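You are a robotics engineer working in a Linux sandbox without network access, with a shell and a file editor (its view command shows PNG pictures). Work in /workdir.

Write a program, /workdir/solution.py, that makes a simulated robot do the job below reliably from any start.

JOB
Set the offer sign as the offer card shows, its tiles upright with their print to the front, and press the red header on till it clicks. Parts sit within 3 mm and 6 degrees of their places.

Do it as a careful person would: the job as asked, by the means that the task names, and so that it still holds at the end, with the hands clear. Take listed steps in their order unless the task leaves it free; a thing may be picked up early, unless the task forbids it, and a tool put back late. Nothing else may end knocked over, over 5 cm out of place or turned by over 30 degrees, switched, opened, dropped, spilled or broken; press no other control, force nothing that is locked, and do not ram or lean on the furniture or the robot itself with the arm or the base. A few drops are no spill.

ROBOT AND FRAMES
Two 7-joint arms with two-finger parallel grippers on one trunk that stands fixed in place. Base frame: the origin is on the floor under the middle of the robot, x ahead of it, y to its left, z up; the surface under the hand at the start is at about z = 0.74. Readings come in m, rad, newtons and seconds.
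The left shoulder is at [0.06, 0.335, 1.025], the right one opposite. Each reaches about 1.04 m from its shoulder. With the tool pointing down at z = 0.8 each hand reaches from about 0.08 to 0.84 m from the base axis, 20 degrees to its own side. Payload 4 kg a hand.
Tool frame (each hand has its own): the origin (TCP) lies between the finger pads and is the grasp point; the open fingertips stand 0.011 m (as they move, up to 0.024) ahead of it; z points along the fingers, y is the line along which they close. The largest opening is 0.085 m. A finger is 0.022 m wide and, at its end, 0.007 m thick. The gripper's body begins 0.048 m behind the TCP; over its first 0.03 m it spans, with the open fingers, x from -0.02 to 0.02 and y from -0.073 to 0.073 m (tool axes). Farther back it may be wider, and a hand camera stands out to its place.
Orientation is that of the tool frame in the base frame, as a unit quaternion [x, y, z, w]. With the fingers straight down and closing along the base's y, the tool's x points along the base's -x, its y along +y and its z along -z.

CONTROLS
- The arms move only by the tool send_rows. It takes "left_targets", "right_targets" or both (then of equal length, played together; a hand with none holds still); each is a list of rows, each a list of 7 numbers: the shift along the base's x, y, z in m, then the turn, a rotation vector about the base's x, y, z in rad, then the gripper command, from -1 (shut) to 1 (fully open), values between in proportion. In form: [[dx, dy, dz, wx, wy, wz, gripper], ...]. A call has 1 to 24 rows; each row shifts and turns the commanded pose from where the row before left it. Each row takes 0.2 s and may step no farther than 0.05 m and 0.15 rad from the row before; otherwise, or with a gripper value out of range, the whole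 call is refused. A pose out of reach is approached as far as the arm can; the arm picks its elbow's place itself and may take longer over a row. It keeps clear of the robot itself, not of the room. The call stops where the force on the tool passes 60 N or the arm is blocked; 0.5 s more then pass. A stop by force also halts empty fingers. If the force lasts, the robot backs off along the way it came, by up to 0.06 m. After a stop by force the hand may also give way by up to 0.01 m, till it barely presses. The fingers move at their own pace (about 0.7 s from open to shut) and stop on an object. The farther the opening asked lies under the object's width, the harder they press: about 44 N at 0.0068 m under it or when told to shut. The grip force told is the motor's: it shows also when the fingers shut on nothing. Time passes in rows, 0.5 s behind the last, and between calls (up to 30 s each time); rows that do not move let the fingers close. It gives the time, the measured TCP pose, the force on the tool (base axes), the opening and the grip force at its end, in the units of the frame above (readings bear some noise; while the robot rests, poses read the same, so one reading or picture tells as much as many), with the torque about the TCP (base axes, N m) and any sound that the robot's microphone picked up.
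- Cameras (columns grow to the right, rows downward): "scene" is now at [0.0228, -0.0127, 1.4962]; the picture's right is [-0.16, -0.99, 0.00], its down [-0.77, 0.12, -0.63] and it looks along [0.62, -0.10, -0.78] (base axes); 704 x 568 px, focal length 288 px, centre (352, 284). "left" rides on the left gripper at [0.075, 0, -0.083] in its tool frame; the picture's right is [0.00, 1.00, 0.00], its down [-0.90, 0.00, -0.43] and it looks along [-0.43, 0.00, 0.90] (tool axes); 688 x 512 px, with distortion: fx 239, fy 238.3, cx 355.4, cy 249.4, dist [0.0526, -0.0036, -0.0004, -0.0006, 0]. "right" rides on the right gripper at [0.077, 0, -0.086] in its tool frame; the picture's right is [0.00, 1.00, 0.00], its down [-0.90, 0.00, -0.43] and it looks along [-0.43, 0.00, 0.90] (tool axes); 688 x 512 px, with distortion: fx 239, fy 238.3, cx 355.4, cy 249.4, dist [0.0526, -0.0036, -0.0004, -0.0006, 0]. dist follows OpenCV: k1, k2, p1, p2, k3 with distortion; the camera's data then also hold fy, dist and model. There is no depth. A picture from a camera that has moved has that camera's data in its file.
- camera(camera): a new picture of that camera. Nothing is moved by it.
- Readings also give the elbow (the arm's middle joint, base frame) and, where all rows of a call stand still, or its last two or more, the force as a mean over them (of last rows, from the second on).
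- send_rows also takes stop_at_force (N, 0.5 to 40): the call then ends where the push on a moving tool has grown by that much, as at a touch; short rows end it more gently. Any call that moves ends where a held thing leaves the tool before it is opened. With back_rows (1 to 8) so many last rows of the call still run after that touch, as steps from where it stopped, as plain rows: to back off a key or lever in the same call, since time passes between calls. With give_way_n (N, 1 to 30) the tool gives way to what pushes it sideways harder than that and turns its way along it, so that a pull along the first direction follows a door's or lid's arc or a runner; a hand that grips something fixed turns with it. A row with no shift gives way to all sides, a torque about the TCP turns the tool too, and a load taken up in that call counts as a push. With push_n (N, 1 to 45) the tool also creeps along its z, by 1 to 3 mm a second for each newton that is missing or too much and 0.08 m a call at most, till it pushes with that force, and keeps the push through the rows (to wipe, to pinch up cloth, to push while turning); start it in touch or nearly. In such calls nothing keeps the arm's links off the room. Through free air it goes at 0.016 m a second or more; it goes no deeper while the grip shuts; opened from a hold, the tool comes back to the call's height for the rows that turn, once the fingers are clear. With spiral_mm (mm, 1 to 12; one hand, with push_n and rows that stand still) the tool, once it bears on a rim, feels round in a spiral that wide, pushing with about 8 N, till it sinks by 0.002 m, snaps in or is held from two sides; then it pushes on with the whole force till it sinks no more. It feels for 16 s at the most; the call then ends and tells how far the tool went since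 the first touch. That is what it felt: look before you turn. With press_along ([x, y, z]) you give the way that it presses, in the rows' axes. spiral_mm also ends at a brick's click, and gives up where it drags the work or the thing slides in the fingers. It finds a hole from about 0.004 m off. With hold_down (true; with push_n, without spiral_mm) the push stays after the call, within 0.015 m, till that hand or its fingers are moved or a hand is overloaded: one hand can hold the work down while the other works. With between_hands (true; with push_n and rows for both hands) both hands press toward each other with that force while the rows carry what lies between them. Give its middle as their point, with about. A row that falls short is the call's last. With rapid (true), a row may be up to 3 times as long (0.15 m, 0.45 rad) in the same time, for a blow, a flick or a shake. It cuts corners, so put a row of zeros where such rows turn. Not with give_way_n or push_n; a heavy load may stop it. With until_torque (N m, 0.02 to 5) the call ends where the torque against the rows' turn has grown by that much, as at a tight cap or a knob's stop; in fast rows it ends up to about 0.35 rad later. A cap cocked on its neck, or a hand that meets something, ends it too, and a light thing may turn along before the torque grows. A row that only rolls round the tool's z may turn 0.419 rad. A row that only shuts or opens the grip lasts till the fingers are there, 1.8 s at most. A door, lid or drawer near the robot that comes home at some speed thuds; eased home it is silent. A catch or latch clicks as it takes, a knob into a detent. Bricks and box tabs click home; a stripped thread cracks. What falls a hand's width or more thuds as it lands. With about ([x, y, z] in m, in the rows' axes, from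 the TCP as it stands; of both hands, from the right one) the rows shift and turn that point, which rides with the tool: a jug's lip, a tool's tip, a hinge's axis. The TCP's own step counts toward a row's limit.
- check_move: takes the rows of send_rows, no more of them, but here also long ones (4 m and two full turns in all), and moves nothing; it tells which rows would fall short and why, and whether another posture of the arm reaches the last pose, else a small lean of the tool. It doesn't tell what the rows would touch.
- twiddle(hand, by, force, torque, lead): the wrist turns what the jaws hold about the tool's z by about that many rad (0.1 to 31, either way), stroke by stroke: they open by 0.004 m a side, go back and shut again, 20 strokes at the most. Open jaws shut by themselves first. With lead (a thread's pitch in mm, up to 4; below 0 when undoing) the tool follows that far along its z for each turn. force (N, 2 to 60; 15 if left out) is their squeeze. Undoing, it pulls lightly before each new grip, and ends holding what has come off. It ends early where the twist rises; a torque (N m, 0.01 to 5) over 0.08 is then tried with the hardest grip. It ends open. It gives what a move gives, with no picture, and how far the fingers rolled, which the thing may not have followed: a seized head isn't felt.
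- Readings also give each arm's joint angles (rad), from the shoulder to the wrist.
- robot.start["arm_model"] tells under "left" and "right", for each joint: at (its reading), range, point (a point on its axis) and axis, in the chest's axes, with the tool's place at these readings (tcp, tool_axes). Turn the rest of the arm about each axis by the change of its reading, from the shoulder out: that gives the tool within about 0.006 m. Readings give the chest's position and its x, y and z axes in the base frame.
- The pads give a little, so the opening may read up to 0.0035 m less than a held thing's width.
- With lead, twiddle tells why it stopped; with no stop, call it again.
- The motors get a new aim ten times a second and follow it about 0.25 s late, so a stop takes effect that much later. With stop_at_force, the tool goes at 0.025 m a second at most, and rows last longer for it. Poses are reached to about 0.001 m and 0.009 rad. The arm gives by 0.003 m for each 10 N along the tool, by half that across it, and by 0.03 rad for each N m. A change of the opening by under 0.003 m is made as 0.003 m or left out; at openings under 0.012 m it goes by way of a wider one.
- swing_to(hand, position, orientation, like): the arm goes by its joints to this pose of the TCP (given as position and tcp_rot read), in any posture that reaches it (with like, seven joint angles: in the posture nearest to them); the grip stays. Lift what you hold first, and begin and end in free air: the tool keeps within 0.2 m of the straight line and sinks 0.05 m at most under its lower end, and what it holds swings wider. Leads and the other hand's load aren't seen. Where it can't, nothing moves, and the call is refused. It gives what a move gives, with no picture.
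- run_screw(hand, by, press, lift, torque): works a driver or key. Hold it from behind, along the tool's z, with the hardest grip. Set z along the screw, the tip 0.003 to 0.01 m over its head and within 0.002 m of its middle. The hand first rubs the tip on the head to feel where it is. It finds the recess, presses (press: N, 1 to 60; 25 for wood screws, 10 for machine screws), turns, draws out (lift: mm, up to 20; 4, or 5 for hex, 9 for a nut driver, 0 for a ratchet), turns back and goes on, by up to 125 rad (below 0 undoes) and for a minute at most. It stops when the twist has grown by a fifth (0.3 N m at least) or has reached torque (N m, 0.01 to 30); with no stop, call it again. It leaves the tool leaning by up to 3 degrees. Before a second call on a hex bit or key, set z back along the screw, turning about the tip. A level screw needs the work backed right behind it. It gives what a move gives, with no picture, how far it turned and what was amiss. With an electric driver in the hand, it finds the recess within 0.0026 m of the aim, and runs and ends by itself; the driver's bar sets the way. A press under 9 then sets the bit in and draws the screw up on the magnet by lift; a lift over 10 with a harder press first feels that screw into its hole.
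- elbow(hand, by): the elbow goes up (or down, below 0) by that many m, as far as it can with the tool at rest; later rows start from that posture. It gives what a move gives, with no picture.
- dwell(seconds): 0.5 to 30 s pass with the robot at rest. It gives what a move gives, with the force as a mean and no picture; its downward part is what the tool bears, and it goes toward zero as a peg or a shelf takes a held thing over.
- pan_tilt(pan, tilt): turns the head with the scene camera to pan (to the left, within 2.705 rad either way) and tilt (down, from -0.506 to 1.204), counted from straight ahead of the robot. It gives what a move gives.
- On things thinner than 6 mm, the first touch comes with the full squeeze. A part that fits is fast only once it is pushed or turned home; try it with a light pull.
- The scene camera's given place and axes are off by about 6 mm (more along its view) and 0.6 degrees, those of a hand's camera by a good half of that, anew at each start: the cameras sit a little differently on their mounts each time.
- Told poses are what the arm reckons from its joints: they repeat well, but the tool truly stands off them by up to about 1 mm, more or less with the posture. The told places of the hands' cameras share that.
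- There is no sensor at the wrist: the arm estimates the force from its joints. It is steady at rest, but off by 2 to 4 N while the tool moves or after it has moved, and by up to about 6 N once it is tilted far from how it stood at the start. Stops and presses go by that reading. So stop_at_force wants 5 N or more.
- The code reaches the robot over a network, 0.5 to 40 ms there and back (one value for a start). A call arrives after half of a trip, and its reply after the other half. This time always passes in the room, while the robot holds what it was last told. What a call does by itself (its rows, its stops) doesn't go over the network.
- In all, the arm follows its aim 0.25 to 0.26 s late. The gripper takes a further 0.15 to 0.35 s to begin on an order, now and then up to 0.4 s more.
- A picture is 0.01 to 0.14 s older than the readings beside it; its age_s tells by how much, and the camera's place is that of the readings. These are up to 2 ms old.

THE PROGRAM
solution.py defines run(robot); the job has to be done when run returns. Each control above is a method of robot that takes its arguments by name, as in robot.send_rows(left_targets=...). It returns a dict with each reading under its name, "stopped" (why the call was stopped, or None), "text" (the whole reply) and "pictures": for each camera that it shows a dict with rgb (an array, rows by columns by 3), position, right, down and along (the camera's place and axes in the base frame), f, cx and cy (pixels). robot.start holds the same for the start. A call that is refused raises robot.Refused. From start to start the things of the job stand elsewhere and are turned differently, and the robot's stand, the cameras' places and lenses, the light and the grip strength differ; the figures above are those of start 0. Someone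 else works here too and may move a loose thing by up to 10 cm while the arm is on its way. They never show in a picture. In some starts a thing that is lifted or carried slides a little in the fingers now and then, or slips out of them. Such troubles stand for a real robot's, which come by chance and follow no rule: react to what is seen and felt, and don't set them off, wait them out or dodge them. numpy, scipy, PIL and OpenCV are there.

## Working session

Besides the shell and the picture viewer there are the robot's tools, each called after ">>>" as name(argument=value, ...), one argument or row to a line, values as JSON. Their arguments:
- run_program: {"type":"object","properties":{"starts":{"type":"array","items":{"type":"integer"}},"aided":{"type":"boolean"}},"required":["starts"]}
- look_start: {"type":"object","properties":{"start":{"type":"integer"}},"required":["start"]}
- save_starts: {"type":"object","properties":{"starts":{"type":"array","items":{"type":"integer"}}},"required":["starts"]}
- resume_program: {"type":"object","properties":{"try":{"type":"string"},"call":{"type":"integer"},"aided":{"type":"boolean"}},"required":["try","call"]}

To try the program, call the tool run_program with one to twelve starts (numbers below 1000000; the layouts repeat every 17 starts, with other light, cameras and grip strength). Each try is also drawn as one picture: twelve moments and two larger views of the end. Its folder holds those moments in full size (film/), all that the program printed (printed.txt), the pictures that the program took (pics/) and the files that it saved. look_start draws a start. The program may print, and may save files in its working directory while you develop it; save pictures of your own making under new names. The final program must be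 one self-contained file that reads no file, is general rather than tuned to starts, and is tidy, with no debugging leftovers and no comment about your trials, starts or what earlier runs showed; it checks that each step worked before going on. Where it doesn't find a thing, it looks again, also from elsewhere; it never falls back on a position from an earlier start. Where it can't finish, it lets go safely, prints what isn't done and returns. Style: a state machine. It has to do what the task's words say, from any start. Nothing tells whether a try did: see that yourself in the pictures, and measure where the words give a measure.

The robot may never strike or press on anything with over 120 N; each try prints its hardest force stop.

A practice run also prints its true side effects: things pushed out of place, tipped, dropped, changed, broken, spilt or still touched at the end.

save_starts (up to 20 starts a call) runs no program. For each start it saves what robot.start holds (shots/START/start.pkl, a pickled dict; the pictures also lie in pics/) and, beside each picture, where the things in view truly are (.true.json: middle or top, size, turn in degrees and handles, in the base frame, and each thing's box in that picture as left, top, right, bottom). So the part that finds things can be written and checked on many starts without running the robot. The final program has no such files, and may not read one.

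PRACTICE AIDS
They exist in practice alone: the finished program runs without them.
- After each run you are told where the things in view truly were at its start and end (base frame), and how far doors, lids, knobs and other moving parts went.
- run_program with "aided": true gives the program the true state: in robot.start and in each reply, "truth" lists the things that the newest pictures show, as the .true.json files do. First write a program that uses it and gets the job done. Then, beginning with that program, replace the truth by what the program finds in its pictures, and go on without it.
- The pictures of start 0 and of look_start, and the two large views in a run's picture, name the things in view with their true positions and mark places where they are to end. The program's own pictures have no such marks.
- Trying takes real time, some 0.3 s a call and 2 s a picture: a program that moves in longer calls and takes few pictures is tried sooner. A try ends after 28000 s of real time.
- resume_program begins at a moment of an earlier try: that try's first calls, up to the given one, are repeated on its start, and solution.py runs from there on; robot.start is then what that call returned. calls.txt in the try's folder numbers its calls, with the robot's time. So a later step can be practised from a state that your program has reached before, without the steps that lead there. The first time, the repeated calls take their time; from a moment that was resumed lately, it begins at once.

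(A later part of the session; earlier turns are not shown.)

>>> run_program(
  starts=[407,408,409,410,411,412,413,414,415,416,417],
)

```text
start 407: the program ran to its end; ended at 550 s after 317 calls; force stops 0; side effects: none; picture: runs/052_start407/film.png
truly, at the start (base frame, m): letter n tile middle [0.589, 0.268, 0.769], turned -90.0 degrees; figure seven tile middle [0.589, 0.198, 0.769], turned -90.0 degrees; letter s tile middle [0.59, 0.128, 0.769], turned -90.0 degrees; stroke tile middle [0.674, 0.269, 0.769], turned -90.0 degrees; letter d tile middle [0.675, 0.129, 0.769], turned -90.0 degrees; letter l tile middle [0.759, 0.269, 0.769], turned -90.0 degrees; letter p tile middle [0.537, -0.293, 0.769], turned -72.0 degrees; letter y tile middle [0.559, -0.36, 0.769], turned -72.0 degrees; rupee tile middle [0.582, -0.426, 0.769], turned -72.0 degrees; letter i tile middle [0.618, -0.266, 0.769], turned -72.0 degrees; figure nine tile middle [0.64, -0.333, 0.769], turned -72.0 degrees; letter o tile middle [0.662, -0.399, 0.769], turned -72.0 degrees; red sign header middle [0.518, -0.061, 0.759], turned -76.0 degrees
truly, at the end (base frame, m): letter n tile middle [0.67, -0.035, 0.831], turned -90.0 degrees; figure seven tile middle [0.67, -0.035, 0.785], turned -90.0 degrees; letter s tile middle [0.67, -0.137, 0.877], turned -90.0 degrees; stroke tile middle [0.67, -0.137, 0.785], turned -90.0 degrees; letter d tile middle [0.67, 0.017, 0.877], turned -90.0 degrees; letter l tile middle [0.67, -0.085, 0.831], turned -90.0 degrees; letter p tile middle [0.67, -0.086, 0.877], turned -90.0 degrees; letter y tile middle [0.67, -0.137, 0.831], turned -89.0 degrees; rupee tile middle [0.67, 0.017, 0.785], turned -90.0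 degrees; letter i tile middle [0.671, -0.034, 0.877], turned -90.0 degrees; figure nine tile middle [0.67, -0.086, 0.785], turned -90.0 degrees; letter o tile middle [0.671, 0.017, 0.831], turned -90.0 degrees; red sign header middle [0.67, -0.06, 0.925], turned 90.0 degrees; tile stand middle [0.64, -0.333, 0.748], turned -72.0 degrees; figure six tile middle [0.674, 0.199, 0.769], turned -90.0 degrees; red bumper middle [0.57, -0.59, 0.751], turned -90.0 degrees
The sign is set and the header is on.

start 408: the program ran to its end; ended at 545 s after 312 calls; force stops 0; side effects: none; picture: runs/052_start408/film.png
truly, at the start (base frame, m): letter n tile middle [0.535, 0.218, 0.769], turned -65.0 degrees; figure seven tile middle [0.565, 0.155, 0.769], turned -65.0 degrees; letter s tile middle [0.595, 0.092, 0.769], turned -65.0 degrees; stroke tile middle [0.612, 0.255, 0.769], turned -65.0 degrees; letter d tile middle [0.672, 0.129, 0.769], turned -65.0 degrees; letter l tile middle [0.688, 0.292, 0.769], turned -65.0 degrees; letter p tile middle [0.557, -0.287, 0.769], turned -114.0 degrees; letter y tile middle [0.528, -0.35, 0.769], turned -114.0 degrees; rupee tile middle [0.499, -0.414, 0.769], turned -114.0 degrees; letter i tile middle [0.634, -0.322, 0.769], turned -114.0 degrees; figure nine tile middle [0.605, -0.386, 0.769], turned -114.0 degrees; letter o tile middle [0.576, -0.449, 0.769], turned -114.0 degrees; red sign header middle [0.505, -0.072, 0.759], turned -63.0 degrees; figure six tile middle [0.642, 0.192, 0.769], turned -65.0 degrees; tile stand middle [0.642, 0.192, 0.748], turned -65.0 degrees
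truly, at the end (base frame, m): letter n tile middle [0.671, -0.084, 0.831], turned -90.0 degrees; figure seven tile middle [0.67, -0.085, 0.785], turned -90.0 degrees; letter s tile middle [0.67, -0.186, 0.877], turned -90.0 degrees; stroke tile middle [0.67, -0.187, 0.785], turned -90.0 degrees; letter d tile middle [0.67, -0.033, 0.877], turned -90.0 degrees; letter l tile middle [0.67, -0.135, 0.831], turned -91.0 degrees; letter p tile middle [0.67, -0.135, 0.877], turned -90.0 degrees; letter y tile middle [0.67, -0.187, 0.831], turned -90.0 degrees; rupee tile middle [0.67, -0.033, 0.785], turned -90.0 degrees; letter i tile middle [0.67, -0.085, 0.877], turned -90.0 degrees; figure nine tile middle [0.669, -0.135, 0.785], turned -90.0 degrees; letter o tile middle [0.67, -0.034, 0.831], turned -90.0 degrees; red sign header middle [0.67, -0.11, 0.925], turned -90.0 degrees; figure six tile middle [0.642, 0.192, 0.769], turned -65.0 degrees; tile stand middle [0.605, -0.385, 0.748], turned -115.0 degrees; tile stand middle [0.642, 0.192, 0.748], turned -65.0 degrees
The sign is set and the header is on.

start 409: the program ran to its end; ended at 534 s after 311 calls; force stops 0; side effects: none; picture: runs/052_start409/film.png
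truly, at the start (base frame, m): letter n tile middle [0.5, 0.3, 0.769], turned -114.0 degrees; figure seven tile middle [0.472, 0.236, 0.769], turned -114.0 degrees; letter s tile middle [0.443, 0.172, 0.769], turned -114.0 degrees; stroke tile middle [0.578, 0.265, 0.769], turned -114.0 degrees; letter d tile middle [0.521, 0.138, 0.769], turned -114.0 degrees; letter l tile middle [0.655, 0.231, 0.769], turned -114.0 degrees; letter p tile middle [0.568, -0.312, 0.769], turned -65.0 degrees; letter y tile middle [0.598, -0.376, 0.769], turned -65.0 degrees; rupee tile middle [0.627, -0.439, 0.769], turned -65.0 degrees; letter i tile middle [0.645, -0.276, 0.769], turned -65.0 degrees; figure nine tile middle [0.675, -0.34, 0.769], turned -65.0 degrees; letter o tile middle [0.704, -0.403, 0.769], turned -65.0 degrees; red sign header middle [0.525, -0.063, 0.759], turned -105.0 degrees; figure six tile middle [0.549, 0.201, 0.769], turned -114.0 degrees; tile stand middle [0.549, 0.201, 0.748], turned -114.0 degrees
truly, at the end (base frame, m): letter n tile middle [0.67, -0.035, 0.831], turned -91.0 degrees; figure seven tile middle [0.67, -0.034, 0.785], turned -90.0 degrees; letter s tile middle [0.67, -0.136, 0.877], turned -90.0 degrees; stroke tile middle [0.67, -0.137, 0.785], turned -90.0 degrees; letter d tile middle [0.67, 0.016, 0.877], turned -90.0 degrees; letter l tile middle [0.67, -0.086, 0.831], turned -90.0 degrees; letter p tile middle [0.67, -0.086, 0.877], turned -90.0 degrees; letter y tile middle [0.671, -0.136, 0.831], turned -90.0 degrees; rupee tile middle [0.67, 0.017, 0.785], turned -90.0 degrees; letter i tile middle [0.67, -0.035, 0.877], turned -90.0 degrees; figure nine tile middle [0.67, -0.086, 0.785], turned -90.0 degrees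; letter o tile middle [0.67, 0.017, 0.831], turned -90.0 degrees; red sign header middle [0.67, -0.06, 0.925], turned -90.0 degrees; figure six tile middle [0.549, 0.202, 0.769], turned -114.0 degrees; tile stand middle [0.549, 0.202, 0.748], turned -114.0 degrees; red bumper middle [0.57, -0.59, 0.751], turned -90.0 degrees
The sign is set and the header is on.

start 410: the program ran to its end; ended at 759 s after 431 calls; force stops 0; side effects: none; picture: runs/052_start410/film.png
truly, at the start (base frame, m): letter n tile middle [0.552, 0.241, 0.769], turned -72.0 degrees; figure seven tile middle [0.574, 0.174, 0.769], turned -72.0 degrees; letter s tile middle [0.596, 0.108, 0.769], turned -72.0 degrees; stroke tile middle [0.633, 0.267, 0.769], turned -72.0 degrees; letter d tile middle [0.677, 0.134, 0.769], turned -72.0 degrees; letter l tile middle [0.714, 0.293, 0.769], turned -72.0 degrees; letter p tile middle [0.478, -0.258, 0.769], turned -85.0 degrees; letter y tile middle [0.485, -0.328, 0.769], turned -85.0 degrees; rupee tile middle [0.491, -0.398, 0.769], turned -85.0 degrees; letter i tile middle [0.563, -0.25, 0.769], turned -85.0 degrees; figure nine tile middle [0.569, -0.32, 0.769], turned -85.0 degrees; letter o tile middle [0.576, -0.39, 0.769], turned -85.0 degrees; red sign header middle [0.608, -0.062, 0.759], turned -103.0 degrees; tile stand middle [0.569, -0.32, 0.748], turned -85.0 degrees; figure six tile middle [0.655, 0.201, 0.769], turned -72.0 degrees; figure one tile middle [0.654, -0.312, 0.769], turned -85.0 degrees
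truly, at the end (base frame, m): letter n tile middle [0.72, -0.034, 0.831], turned -90.0 degrees; figure seven tile middle [0.72, -0.034, 0.785], turned -90.0 degrees; letter s tile middle [0.721, -0.136, 0.877], turned -90.0 degrees; stroke tile middle [0.72, -0.137, 0.785], turned -89.0 degrees; letter d tile middle [0.72, 0.018, 0.877], turned -90.0 degrees; letter l tile middle [0.72, -0.085, 0.831], turned -90.0 degrees; letter p tile middle [0.72, -0.085, 0.877], turned -90.0 degrees; letter y tile middle [0.72, -0.136, 0.831], turned -90.0 degrees; rupee tile middle [0.719, 0.017, 0.785], turned -90.0 degrees; letter i tile middle [0.72, -0.034, 0.877], turned -90.0 degrees; figure nine tile middle [0.72, -0.085, 0.785], turned -90.0 degrees; letter o tile middle [0.72, 0.017, 0.831], turned -90.0 degrees; red sign header middle [0.72, -0.06, 0.925], turned 90.0 degrees; tile stand middle [0.569, -0.32, 0.748], turned -85.0 degrees; figure six tile middle [0.655, 0.201, 0.769], turned -72.0 degrees; figure one tile middle [0.654, -0.312, 0.769], turned -85.0 degrees
The sign is set and the header is on.

start 411: the program ran to its end; ended at 479 s after 174 calls; force stops 0; side effects: none; picture: runs/052_start411/film.png
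truly, at the start (base frame, m): letter n tile middle [0.449, 0.27, 0.769], turned -77.0 degrees; figure seven tile middle [0.465, 0.202, 0.769], turned -77.0 degrees; letter s tile middle [0.48, 0.133, 0.769], turned -77.0 degrees; stroke tile middle [0.531, 0.289, 0.769], turned -77.0 degrees; letter d tile middle [0.563, 0.153, 0.769], turned -77.0 degrees; letter l tile middle [0.614, 0.308, 0.769], turned -77.0 degrees; letter p tile middle [0.536, -0.26, 0.769], turned -106.0 degrees; letter y tile middle [0.517, -0.327, 0.769], turned -106.0 degrees; rupee tile middle [0.498, -0.394, 0.769], turned -106.0 degrees; letter i tile middle [0.618, -0.283, 0.769], turned -106.0 degrees; figure nine tile middle [0.599, -0.35, 0.769], turned -106.0 degrees; letter o tile middle [0.58, -0.417, 0.769], turned -106.0 degrees; red sign header middle [0.557, -0.093, 0.759], turned -78.0 degrees; figure six tile middle [0.547, 0.221, 0.769], turned -77.0 degrees; tile stand middle [0.547, 0.221, 0.748], turned -77.0 degrees
truly, at the end (base frame, m): letter n tile middle [0.449, 0.27, 0.769], turned -77.0 degrees; figure seven tile middle [0.465, 0.202, 0.769], turned -77.0 degrees; letter s tile middle [0.48, 0.133, 0.769], turned -77.0 degrees; stroke tile middle [0.531, 0.289, 0.769], turned -77.0 degrees; letter d tile middle [0.563, 0.153, 0.769], turned -77.0 degrees; letter l tile middle [0.614, 0.308, 0.769], turned -77.0 degrees; letter p tile middle [0.536, -0.26, 0.769], turned -106.0 degrees; letter y tile middle [0.517, -0.327, 0.769], turned -106.0 degrees; rupee tile middle [0.498, -0.394, 0.769], turned -106.0 degrees; letter i tile middle [0.618, -0.283, 0.769], turned -106.0 degrees; figure nine tile middle [0.599, -0.35, 0.769], turned -106.0 degrees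; letter o tile middle [0.58, -0.417, 0.769], turned -106.0 degrees; red sign header middle [0.557, -0.093, 0.759], turned -78.0 degrees; figure six tile middle [0.547, 0.221, 0.769], turned -77.0 degrees; tile stand middle [0.547, 0.221, 0.748], turned -77.0 degrees; tile stand middle [0.599, -0.35, 0.748], turned -106.0 degrees
Not done: 12 of the tiles and the header couldn't be set (the step 'read_offer' keeps failing).

start 412: the program ran to its end; ended at 849 s after 460 calls; force stops 0; side effects: none; picture: runs/052_start412/film.png
truly, at the start (base frame, m): letter n tile middle [0.581, 0.329, 0.769], turned -98.0 degrees; figure seven tile middle [0.571, 0.26, 0.769], turned -98.0 degrees; letter s tile middle [0.562, 0.19, 0.769], turned -98.0 degrees; stroke tile middle [0.665, 0.317, 0.769], turned -98.0 degrees; letter d tile middle [0.646, 0.178, 0.769], turned -98.0 degrees; letter l tile middle [0.749, 0.305, 0.769], turned -98.0 degrees; letter p tile middle [0.593, -0.232, 0.769], turned -81.0 degrees; letter y tile middle [0.604, -0.301, 0.769], turned -81.0 degrees; rupee tile middle [0.614, -0.37, 0.769], turned -81.0 degrees; letter i tile middle [0.677, -0.219, 0.769], turned -81.0 degrees; figure nine tile middle [0.688, -0.288, 0.769], turned -81.0 degrees; letter o tile middle [0.698, -0.357, 0.769], turned -81.0 degrees; red sign header middle [0.493, -0.023, 0.759], turned -125.0 degrees; figure six tile middle [0.656, 0.248, 0.769], turned -98.0 degrees; tile stand middle [0.656, 0.248, 0.748], turned -98.0 degrees
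truly, at the end (base frame, m): letter n tile middle [0.67, 0.016, 0.831], turned -90.0 degrees; figure seven tile middle [0.67, 0.016, 0.785], turned -90.0 degrees; letter s tile middle [0.67, -0.086, 0.877], turned -90.0 degrees; stroke tile middle [0.67, -0.086, 0.785], turned -90.0 degrees; letter d tile middle [0.671, 0.067, 0.877], turned -90.0 degrees; letter l tile middle [0.669, -0.036, 0.831], turned -90.0 degrees; letter p tile middle [0.67, -0.036, 0.877], turned -90.0 degrees; letter y tile middle [0.67, -0.087, 0.831], turned -90.0 degrees; rupee tile middle [0.67, 0.066, 0.785], turned -90.0 degrees; letter i tile middle [0.67, 0.016, 0.877], turned -90.0 degrees; figure nine tile middle [0.669, -0.035, 0.785], turned -90.0 degrees; letter o tile middle [0.669, 0.066, 0.831], turned -90.0 degrees; red sign header middle [0.67, -0.01, 0.925], turned -90.0 degrees; figure six tile middle [0.656, 0.248, 0.769], turned -98.0 degrees; red bumper middle [0.57, -0.54, 0.751], turned -90.0 degrees; tile stand middle [0.656, 0.248, 0.748], turned -98.0 degrees
The sign is set and the header is on.

start 413: the program ran to its end; ended at 659 s after 358 calls; force stops 0; side effects: none; picture: runs/052_start413/film.png
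truly, at the start (base frame, m): letter n tile middle [0.535, 0.272, 0.769], turned -97.0 degrees; figure seven tile middle [0.526, 0.203, 0.769], turned -97.0 degrees; letter s tile middle [0.518, 0.133, 0.769], turned -97.0 degrees; stroke tile middle [0.619, 0.262, 0.769], turned -97.0 degrees; letter d tile middle [0.602, 0.123, 0.769], turned -97.0 degrees; letter l tile middle [0.704, 0.252, 0.769], turned -97.0 degrees; letter p tile middle [0.678, -0.287, 0.769], turned -90.0 degrees; letter y tile middle [0.678, -0.357, 0.769], turned -90.0 degrees; rupee tile middle [0.678, -0.427, 0.769], turned -90.0 degrees; letter i tile middle [0.763, -0.287, 0.769], turned -90.0 degrees; figure nine tile middle [0.763, -0.357, 0.769], turned -90.0 degrees; letter o tile middle [0.763, -0.427, 0.769], turned -90.0 degrees; red sign header middle [0.606, -0.107, 0.753], turned -134.0 degrees; figure six tile middle [0.611, 0.193, 0.769], turned -97.0 degrees; tile stand middle [0.611, 0.193, 0.748], turned -97.0 degrees
truly, at the end (base frame, m): letter n tile middle [0.77, -0.034, 0.831], turned -90.0 degrees; figure seven tile middle [0.77, -0.034, 0.785], turned -90.0 degrees; letter s tile middle [0.77, -0.137, 0.877], turned -91.0 degrees; stroke tile middle [0.77, -0.137, 0.785], turned -90.0 degrees; letter d tile middle [0.77, 0.017, 0.877], turned -90.0 degrees; letter l tile middle [0.77, -0.085, 0.831], turned -90.0 degrees; letter p tile middle [0.77, -0.086, 0.877], turned -90.0 degrees; letter y tile middle [0.771, -0.136, 0.831], turned -90.0 degrees; rupee tile middle [0.77, 0.017, 0.785], turned -91.0 degrees; letter i tile middle [0.77, -0.034, 0.877], turned -90.0 degrees; figure nine tile middle [0.77, -0.086, 0.785], turned -90.0 degrees; letter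 o tile middle [0.77, 0.017, 0.831], turned -90.0 degrees; red sign header middle [0.77, -0.06, 0.925], turned 90.0 degrees; figure six tile middle [0.611, 0.193, 0.769], turned -97.0 degrees; tile stand middle [0.611, 0.193, 0.748], turned -97.0 degrees; red bumper middle [0.67, -0.59, 0.751], turned -90.0 degrees
The sign is set and the header is on.

start 414: the program ran to its end; ended at 547 s after 327 calls; force stops 0; side effects: none; picture: runs/052_start414/film.png
truly, at the start (base frame, m): letter n tile middle [0.578, 0.383, 0.769], turned -99.0 degrees; figure seven tile middle [0.567, 0.314, 0.769], turned -99.0 degrees; letter s tile middle [0.556, 0.245, 0.769], turned -99.0 degrees; stroke tile middle [0.662, 0.37, 0.769], turned -99.0 degrees; letter d tile middle [0.64, 0.232, 0.769], turned -99.0 degrees; letter l tile middle [0.746, 0.357, 0.769], turned -99.0 degrees; letter p tile middle [0.638, -0.17, 0.769], turned -88.0 degrees; letter y tile middle [0.641, -0.239, 0.769], turned -88.0 degrees; rupee tile middle [0.644, -0.309, 0.769], turned -88.0 degrees; letter i tile middle [0.723, -0.166, 0.769], turned -88.0 degrees; figure nine tile middle [0.726, -0.236, 0.769], turned -88.0 degrees; letter o tile middle [0.729, -0.306, 0.769], turned -88.0 degrees; red sign header middle [0.538, 0.025, 0.759], turned -68.0 degrees; figure six tile middle [0.651, 0.301, 0.769], turned -99.0 degrees; tile stand middle [0.651, 0.301, 0.748], turned -99.0 degrees
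truly, at the end (base frame, m): letter n tile middle [0.67, 0.066, 0.831], turned -90.0 degrees; figure seven tile middle [0.67, 0.065, 0.785], turned -90.0 degrees; letter s tile middle [0.67, -0.037, 0.877], turned -90.0 degrees; stroke tile middle [0.67, -0.037, 0.785], turned -90.0 degrees; letter d tile middle [0.67, 0.117, 0.877], turned -89.0 degrees; letter l tile middle [0.67, 0.015, 0.831], turned -90.0 degrees; letter p tile middle [0.67, 0.014, 0.877], turned -90.0 degrees; letter y tile middle [0.67, -0.037, 0.831], turned -90.0 degrees; rupee tile middle [0.67, 0.117, 0.785], turned -90.0 degrees; letter i tile middle [0.67, 0.066, 0.877], turned -90.0 degrees; figure nine tile middle [0.67, 0.014, 0.785], turned -90.0 degrees; letter o tile middle [0.67, 0.117, 0.831], turned -90.0 degrees; red sign header middle [0.67, 0.04, 0.925], turned -90.0 degrees; figure six tile middle [0.652, 0.301, 0.769], turned -99.0 degrees; tile stand middle [0.652, 0.301, 0.748], turned -99.0 degrees; red bumper middle [0.57, -0.49, 0.751], turned -90.0 degrees
The sign is set and the header is on.

start 415: the program ran to its end; ended at 537 s after 316 calls; force stops 0; side effects: none; picture: runs/052_start415/film.png
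truly, at the start (base frame, m): letter n tile middle [0.529, 0.329, 0.769], turned -100.0 degrees; figure seven tile middle [0.517, 0.26, 0.769], turned -100.0 degrees; letter s tile middle [0.505, 0.191, 0.769], turned -100.0 degrees; stroke tile middle [0.613, 0.314, 0.769], turned -100.0 degrees; letter d tile middle [0.588, 0.176, 0.769], turned -100.0 degrees; letter l tile middle [0.697, 0.299, 0.769], turned -100.0 degrees; letter p tile middle [0.539, -0.294, 0.769], turned -56.0 degrees; letter y tile middle [0.578, -0.352, 0.769], turned -56.0 degrees; rupee tile middle [0.617, -0.41, 0.769], turned -56.0 degrees; letter i tile middle [0.61, -0.247, 0.769], turned -56.0 degrees; figure nine tile middle [0.649, -0.305, 0.769], turned -56.0 degrees; letter o tile middle [0.687, -0.363, 0.769], turned -56.0 degrees; red sign header middle [0.563, -0.013, 0.759], turned -97.0 degrees; figure six tile middle [0.601, 0.245, 0.769], turned -100.0 degrees; tile stand middle [0.601, 0.245, 0.748], turned -100.0 degrees
truly, at the end (base frame, m): letter n tile middle [0.72, 0.016, 0.831], turned -90.0 degrees; figure seven tile middle [0.72, 0.015, 0.785], turned -90.0 degrees; letter s tile middle [0.719, -0.087, 0.877], turned -90.0 degrees; stroke tile middle [0.72, -0.086, 0.785], turned -90.0 degrees; letter d tile middle [0.72, 0.067, 0.877], turned -90.0 degrees; letter l tile middle [0.721, -0.036, 0.831], turned -90.0 degrees; letter p tile middle [0.72, -0.036, 0.877], turned -90.0 degrees; letter y tile middle [0.72, -0.086, 0.831], turned -90.0 degrees; rupee tile middle [0.72, 0.067, 0.785], turned -90.0 degrees; letter i tile middle [0.719, 0.016, 0.877], turned -90.0 degrees; figure nine tile middle [0.72, -0.035, 0.785], turned -91.0 degrees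; letter o tile middle [0.72, 0.066, 0.831], turned -90.0 degrees; red sign header middle [0.72, -0.01, 0.925], turned -90.0 degrees; figure six tile middle [0.601, 0.245, 0.769], turned -100.0 degrees; tile stand middle [0.601, 0.245, 0.748], turned -100.0 degrees; tile stand middle [0.649, -0.305, 0.748], turned -56.0 degrees
The sign is set and the header is on.

start 416: the program ran to its end; ended at 1056 s after 550 calls; force stops 0; side effects: none; picture: runs/052_start416/film.png
truly, at the start (base frame, m): letter n tile middle [0.572, 0.276, 0.769], turned -89.0 degrees; figure seven tile middle [0.573, 0.206, 0.769], turned -89.0 degrees; letter s tile middle [0.574, 0.136, 0.769], turned -89.0 degrees; stroke tile middle [0.657, 0.277, 0.769], turned -89.0 degrees; letter d tile middle [0.659, 0.137, 0.769], turned -89.0 degrees; letter l tile middle [0.742, 0.278, 0.769], turned -89.0 degrees; letter p tile middle [0.479, -0.229, 0.769], turned -109.0 degrees; letter y tile middle [0.456, -0.295, 0.769], turned -109.0 degrees; rupee tile middle [0.434, -0.362, 0.769], turned -109.0 degrees; letter i tile middle [0.56, -0.257, 0.769], turned -109.0 degrees; figure nine tile middle [0.537, -0.323, 0.769], turned -109.0 degrees; letter o tile middle [0.514, -0.389, 0.769], turned -109.0 degrees; red sign header middle [0.541, -0.057, 0.759], turned -87.0 degrees; figure six tile middle [0.658, 0.207, 0.769], turned -89.0 degrees; tile stand middle [0.658, 0.207, 0.748], turned -89.0 degrees
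truly, at the end (base frame, m): letter n tile middle [0.67, -0.034, 0.831], turned -90.0 degrees; figure seven tile middle [0.67, -0.034, 0.785], turned -90.0 degrees; letter s tile middle [0.67, -0.137, 0.877], turned -90.0 degrees; stroke tile middle [0.67, -0.136, 0.785], turned -90.0 degrees; letter d tile middle [0.67, 0.017, 0.877], turned -90.0 degrees; letter l tile middle [0.67, -0.085, 0.831], turned -90.0 degrees; letter p tile middle [0.67, -0.085, 0.877], turned -90.0 degrees; letter y tile middle [0.67, -0.137, 0.831], turned -90.0 degrees; rupee tile middle [0.67, 0.017, 0.785], turned -90.0 degrees; letter i tile middle [0.67, -0.034, 0.877], turned -90.0 degrees; figure nine tile middle [0.67, -0.086, 0.785], turned -90.0 degrees; letter o tile middle [0.67, 0.017, 0.831], turned -90.0 degrees; red sign header middle [0.67, -0.06, 0.925], turned -90.0 degrees; tile stand middle [0.537, -0.323, 0.748], turned -109.0 degrees; figure one tile middle [0.618, -0.351, 0.769], turned -109.0 degrees; figure six tile middle [0.658, 0.207, 0.769], turned -89.0 degrees
The sign is set and the header is on.

start 417: the program ran to its end; ended at 541 s after 311 calls; force stops 0; side effects: none; picture: runs/052_start417/film.png
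truly, at the start (base frame, m): letter n tile middle [0.599, 0.282, 0.769], turned -113.0 degrees; figure seven tile middle [0.571, 0.218, 0.769], turned -113.0 degrees; letter s tile middle [0.544, 0.154, 0.769], turned -113.0 degrees; stroke tile middle [0.677, 0.249, 0.769], turned -113.0 degrees; letter d tile middle [0.622, 0.12, 0.769], turned -113.0 degrees; letter l tile middle [0.755, 0.215, 0.769], turned -113.0 degrees; letter p tile middle [0.58, -0.28, 0.769], turned -107.0 degrees; letter y tile middle [0.56, -0.347, 0.769], turned -107.0 degrees; rupee tile middle [0.54, -0.414, 0.769], turned -107.0 degrees; letter i tile middle [0.662, -0.305, 0.769], turned -107.0 degrees; figure nine tile middle [0.642, -0.372, 0.769], turned -107.0 degrees; letter o tile middle [0.622, -0.439, 0.769], turned -107.0 degrees; red sign header middle [0.557, -0.079, 0.759], turned -72.0 degrees; figure six tile middle [0.649, 0.184, 0.769], turned -113.0 degrees
truly, at the end (base frame, m): letter n tile middle [0.72, -0.085, 0.831], turned -90.0 degrees; figure seven tile middle [0.72, -0.085, 0.785], turned -90.0 degrees; letter s tile middle [0.72, -0.187, 0.877], turned -90.0 degrees; stroke tile middle [0.721, -0.187, 0.785], turned -90.0 degrees; letter d tile middle [0.72, -0.033, 0.877], turned -90.0 degrees; letter l tile middle [0.72, -0.135, 0.831], turned -90.0 degrees; letter p tile middle [0.72, -0.136, 0.877], turned -91.0 degrees; letter y tile middle [0.72, -0.187, 0.831], turned -90.0 degrees; rupee tile middle [0.719, -0.033, 0.785], turned -90.0 degrees; letter i tile middle [0.719, -0.084, 0.877], turned -90.0 degrees; figure nine tile middle [0.72, -0.136, 0.785], turned -90.0 degrees; letter o tile middle [0.72, -0.033, 0.831], turned -90.0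 degrees; red sign header middle [0.72, -0.11, 0.925], turned -90.0 degrees; figure six tile middle [0.649, 0.184, 0.769], turned -113.0 degrees; tile stand middle [0.649, 0.184, 0.748], turned -113.0 degrees; tile stand middle [0.642, -0.371, 0.748], turned -107.0 degrees
The sign is set and the header is on.
```

```bash
cd /workdir && cat runs/052_start411/printed.txt | head -30; ls runs/052_start411/pics | wc -l; ls runs/052_start411/pics | head -50; head -40 runs/052_start411/calls.txt | cut -c1-200; cat dev/fl.py; cat dev/ends.py
```

```text
Not done: 12 of the tiles and the header couldn't be set (the step 'read_offer' keeps failing).
72
000_left.json
000_left.png
000_right.json
000_right.png
000_scene.json
000_scene.png
007_scene.json
007_scene.png
011_right.json
011_right.png
018_left.json
018_left.png
023_left.json
023_left.png
028_left.json
028_left.png
036_right.json
036_right.png
044_left.json
044_left.png
049_left.json
049_left.png
057_right.json
057_right.png
065_left.json
065_left.png
072_right.json
072_right.png
080_left.json
080_left.png
085_left.json
085_left.png
090_left.json
090_left.png
097_right.json
097_right.png
104_left.json
104_left.png
109_left.json
109_left.png
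116_right.json
116_right.png
123_left.json
123_left.png
130_right.json
130_right.png
137_left.json
137_left.png
141_left.json
141_left.png
1 8.5 s swing_to
2 9.4 s send_rows
3 17.9 s swing_to
4 18.8 s send_rows
5 18.9 s camera
6 27.7 s swing_to
7 28.6 s send_rows
8 28.7 s camera
9 35.5 s swing_to
10 36.4 s send_rows
11 43.3 s swing_to
12 44.7 s send_rows
13 44.7 s camera
14 46.4 s send_rows
15 55.8 s swing_to
16 57.1 s send_rows
17 57.1 s camera
18 58.8 s send_rows
19 68.2 s swing_to
20 69.5 s send_rows
21 69.5 s camera
22 71.0 s send_rows
23 77.8 s swing_to
24 78.7 s send_rows
25 83.3 s swing_to
26 84.6 s send_rows
27 84.7 s camera
28 86.1 s send_rows
29 90.7 s swing_to
30 91.6 s send_rows
31 99.3 s swing_to
32 100.6 s send_rows
33 100.6 s camera
34 102.2 s send_rows
35 111.7 s swing_to
36 113.0 s send_rows
37 113.0 s camera
38 114.5 s send_rows
39 121.2 s swing_to
40 122.2 s send_rows
# views of a final-build run, from its pics folder
import sys; sys.path.insert(0,'/workdir/dev')
from lib import *
import collections
def pic_of(f):
    p=json.load(open(f[:-4]+'.json')); p['rgb']=cv2.imread(f)[:,:,::-1].copy(); return p
class Run:
    def __init__(s,r):
        s.r=r; s.mount={}; s.told={}
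        s.files=sorted(glob.glob(r+'/pics/*.png'),key=lambda f:int(os.path.basename(f).split('_')[0]))
        for h in HANDS:
            p=pic_of(f'{r}/pics/000_{h}.png'); a=Arm.__new__(Arm)
            R=np.array([[0,1,0],[-.9,0,-.43],[-.43,0,.9]]).T
            pos={'left':(.075,0,-.083),'right':(.077,0,-.086)}[h]
            m=View.told(p); m0=turn('y',math.pi).T@m; m0[:3,3]=pos
            a.mount=m0.copy(); s.told[h]=m0; ok=a.calibrate(p); s.mount[h]=a.mount
    def view(s,f,gap=.06):
        if isinstance(f,int): f=[g for g in s.files if int(os.path.basename(g).split('_')[0])==f][0]
        h=os.path.basename(f)[:-4].split('_')[1]; p=pic_of(f)
        if h=='scene': return View(p,View.told(p))
        tool=View.told(p)@inv(s.told[h]); v=View(p,tool@s.mount[h]).without([apply(tool,q) for q in gripper_bulk(gap)]); v.tool=tool
        return v
import sys,glob,os,json
import numpy as np
from PIL import Image, ImageDraw
runs=sorted(d for a in sys.argv[1:] for d in glob.glob(f'runs/{a}_start*'))
cols=3
sheet=Image.new('RGB',(cols*460,((len(runs)+cols-1)//cols)*340))
for k,r in enumerate(runs):
    f=sorted(glob.glob(r+'/pics/*.png'),key=lambda p:int(os.path.basename(p).split('_')[0]))[-1]
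    im=Image.open(f).convert('RGB').crop((110,0,610,370)).resize((460,340))
    ImageDraw.Draw(im).text((4,325),r+' '+os.path.basename(f),fill=(255,255,0))
    sheet.paste(im,(k%cols*460,k//cols*340))
sheet.save('pics/a.png')
```

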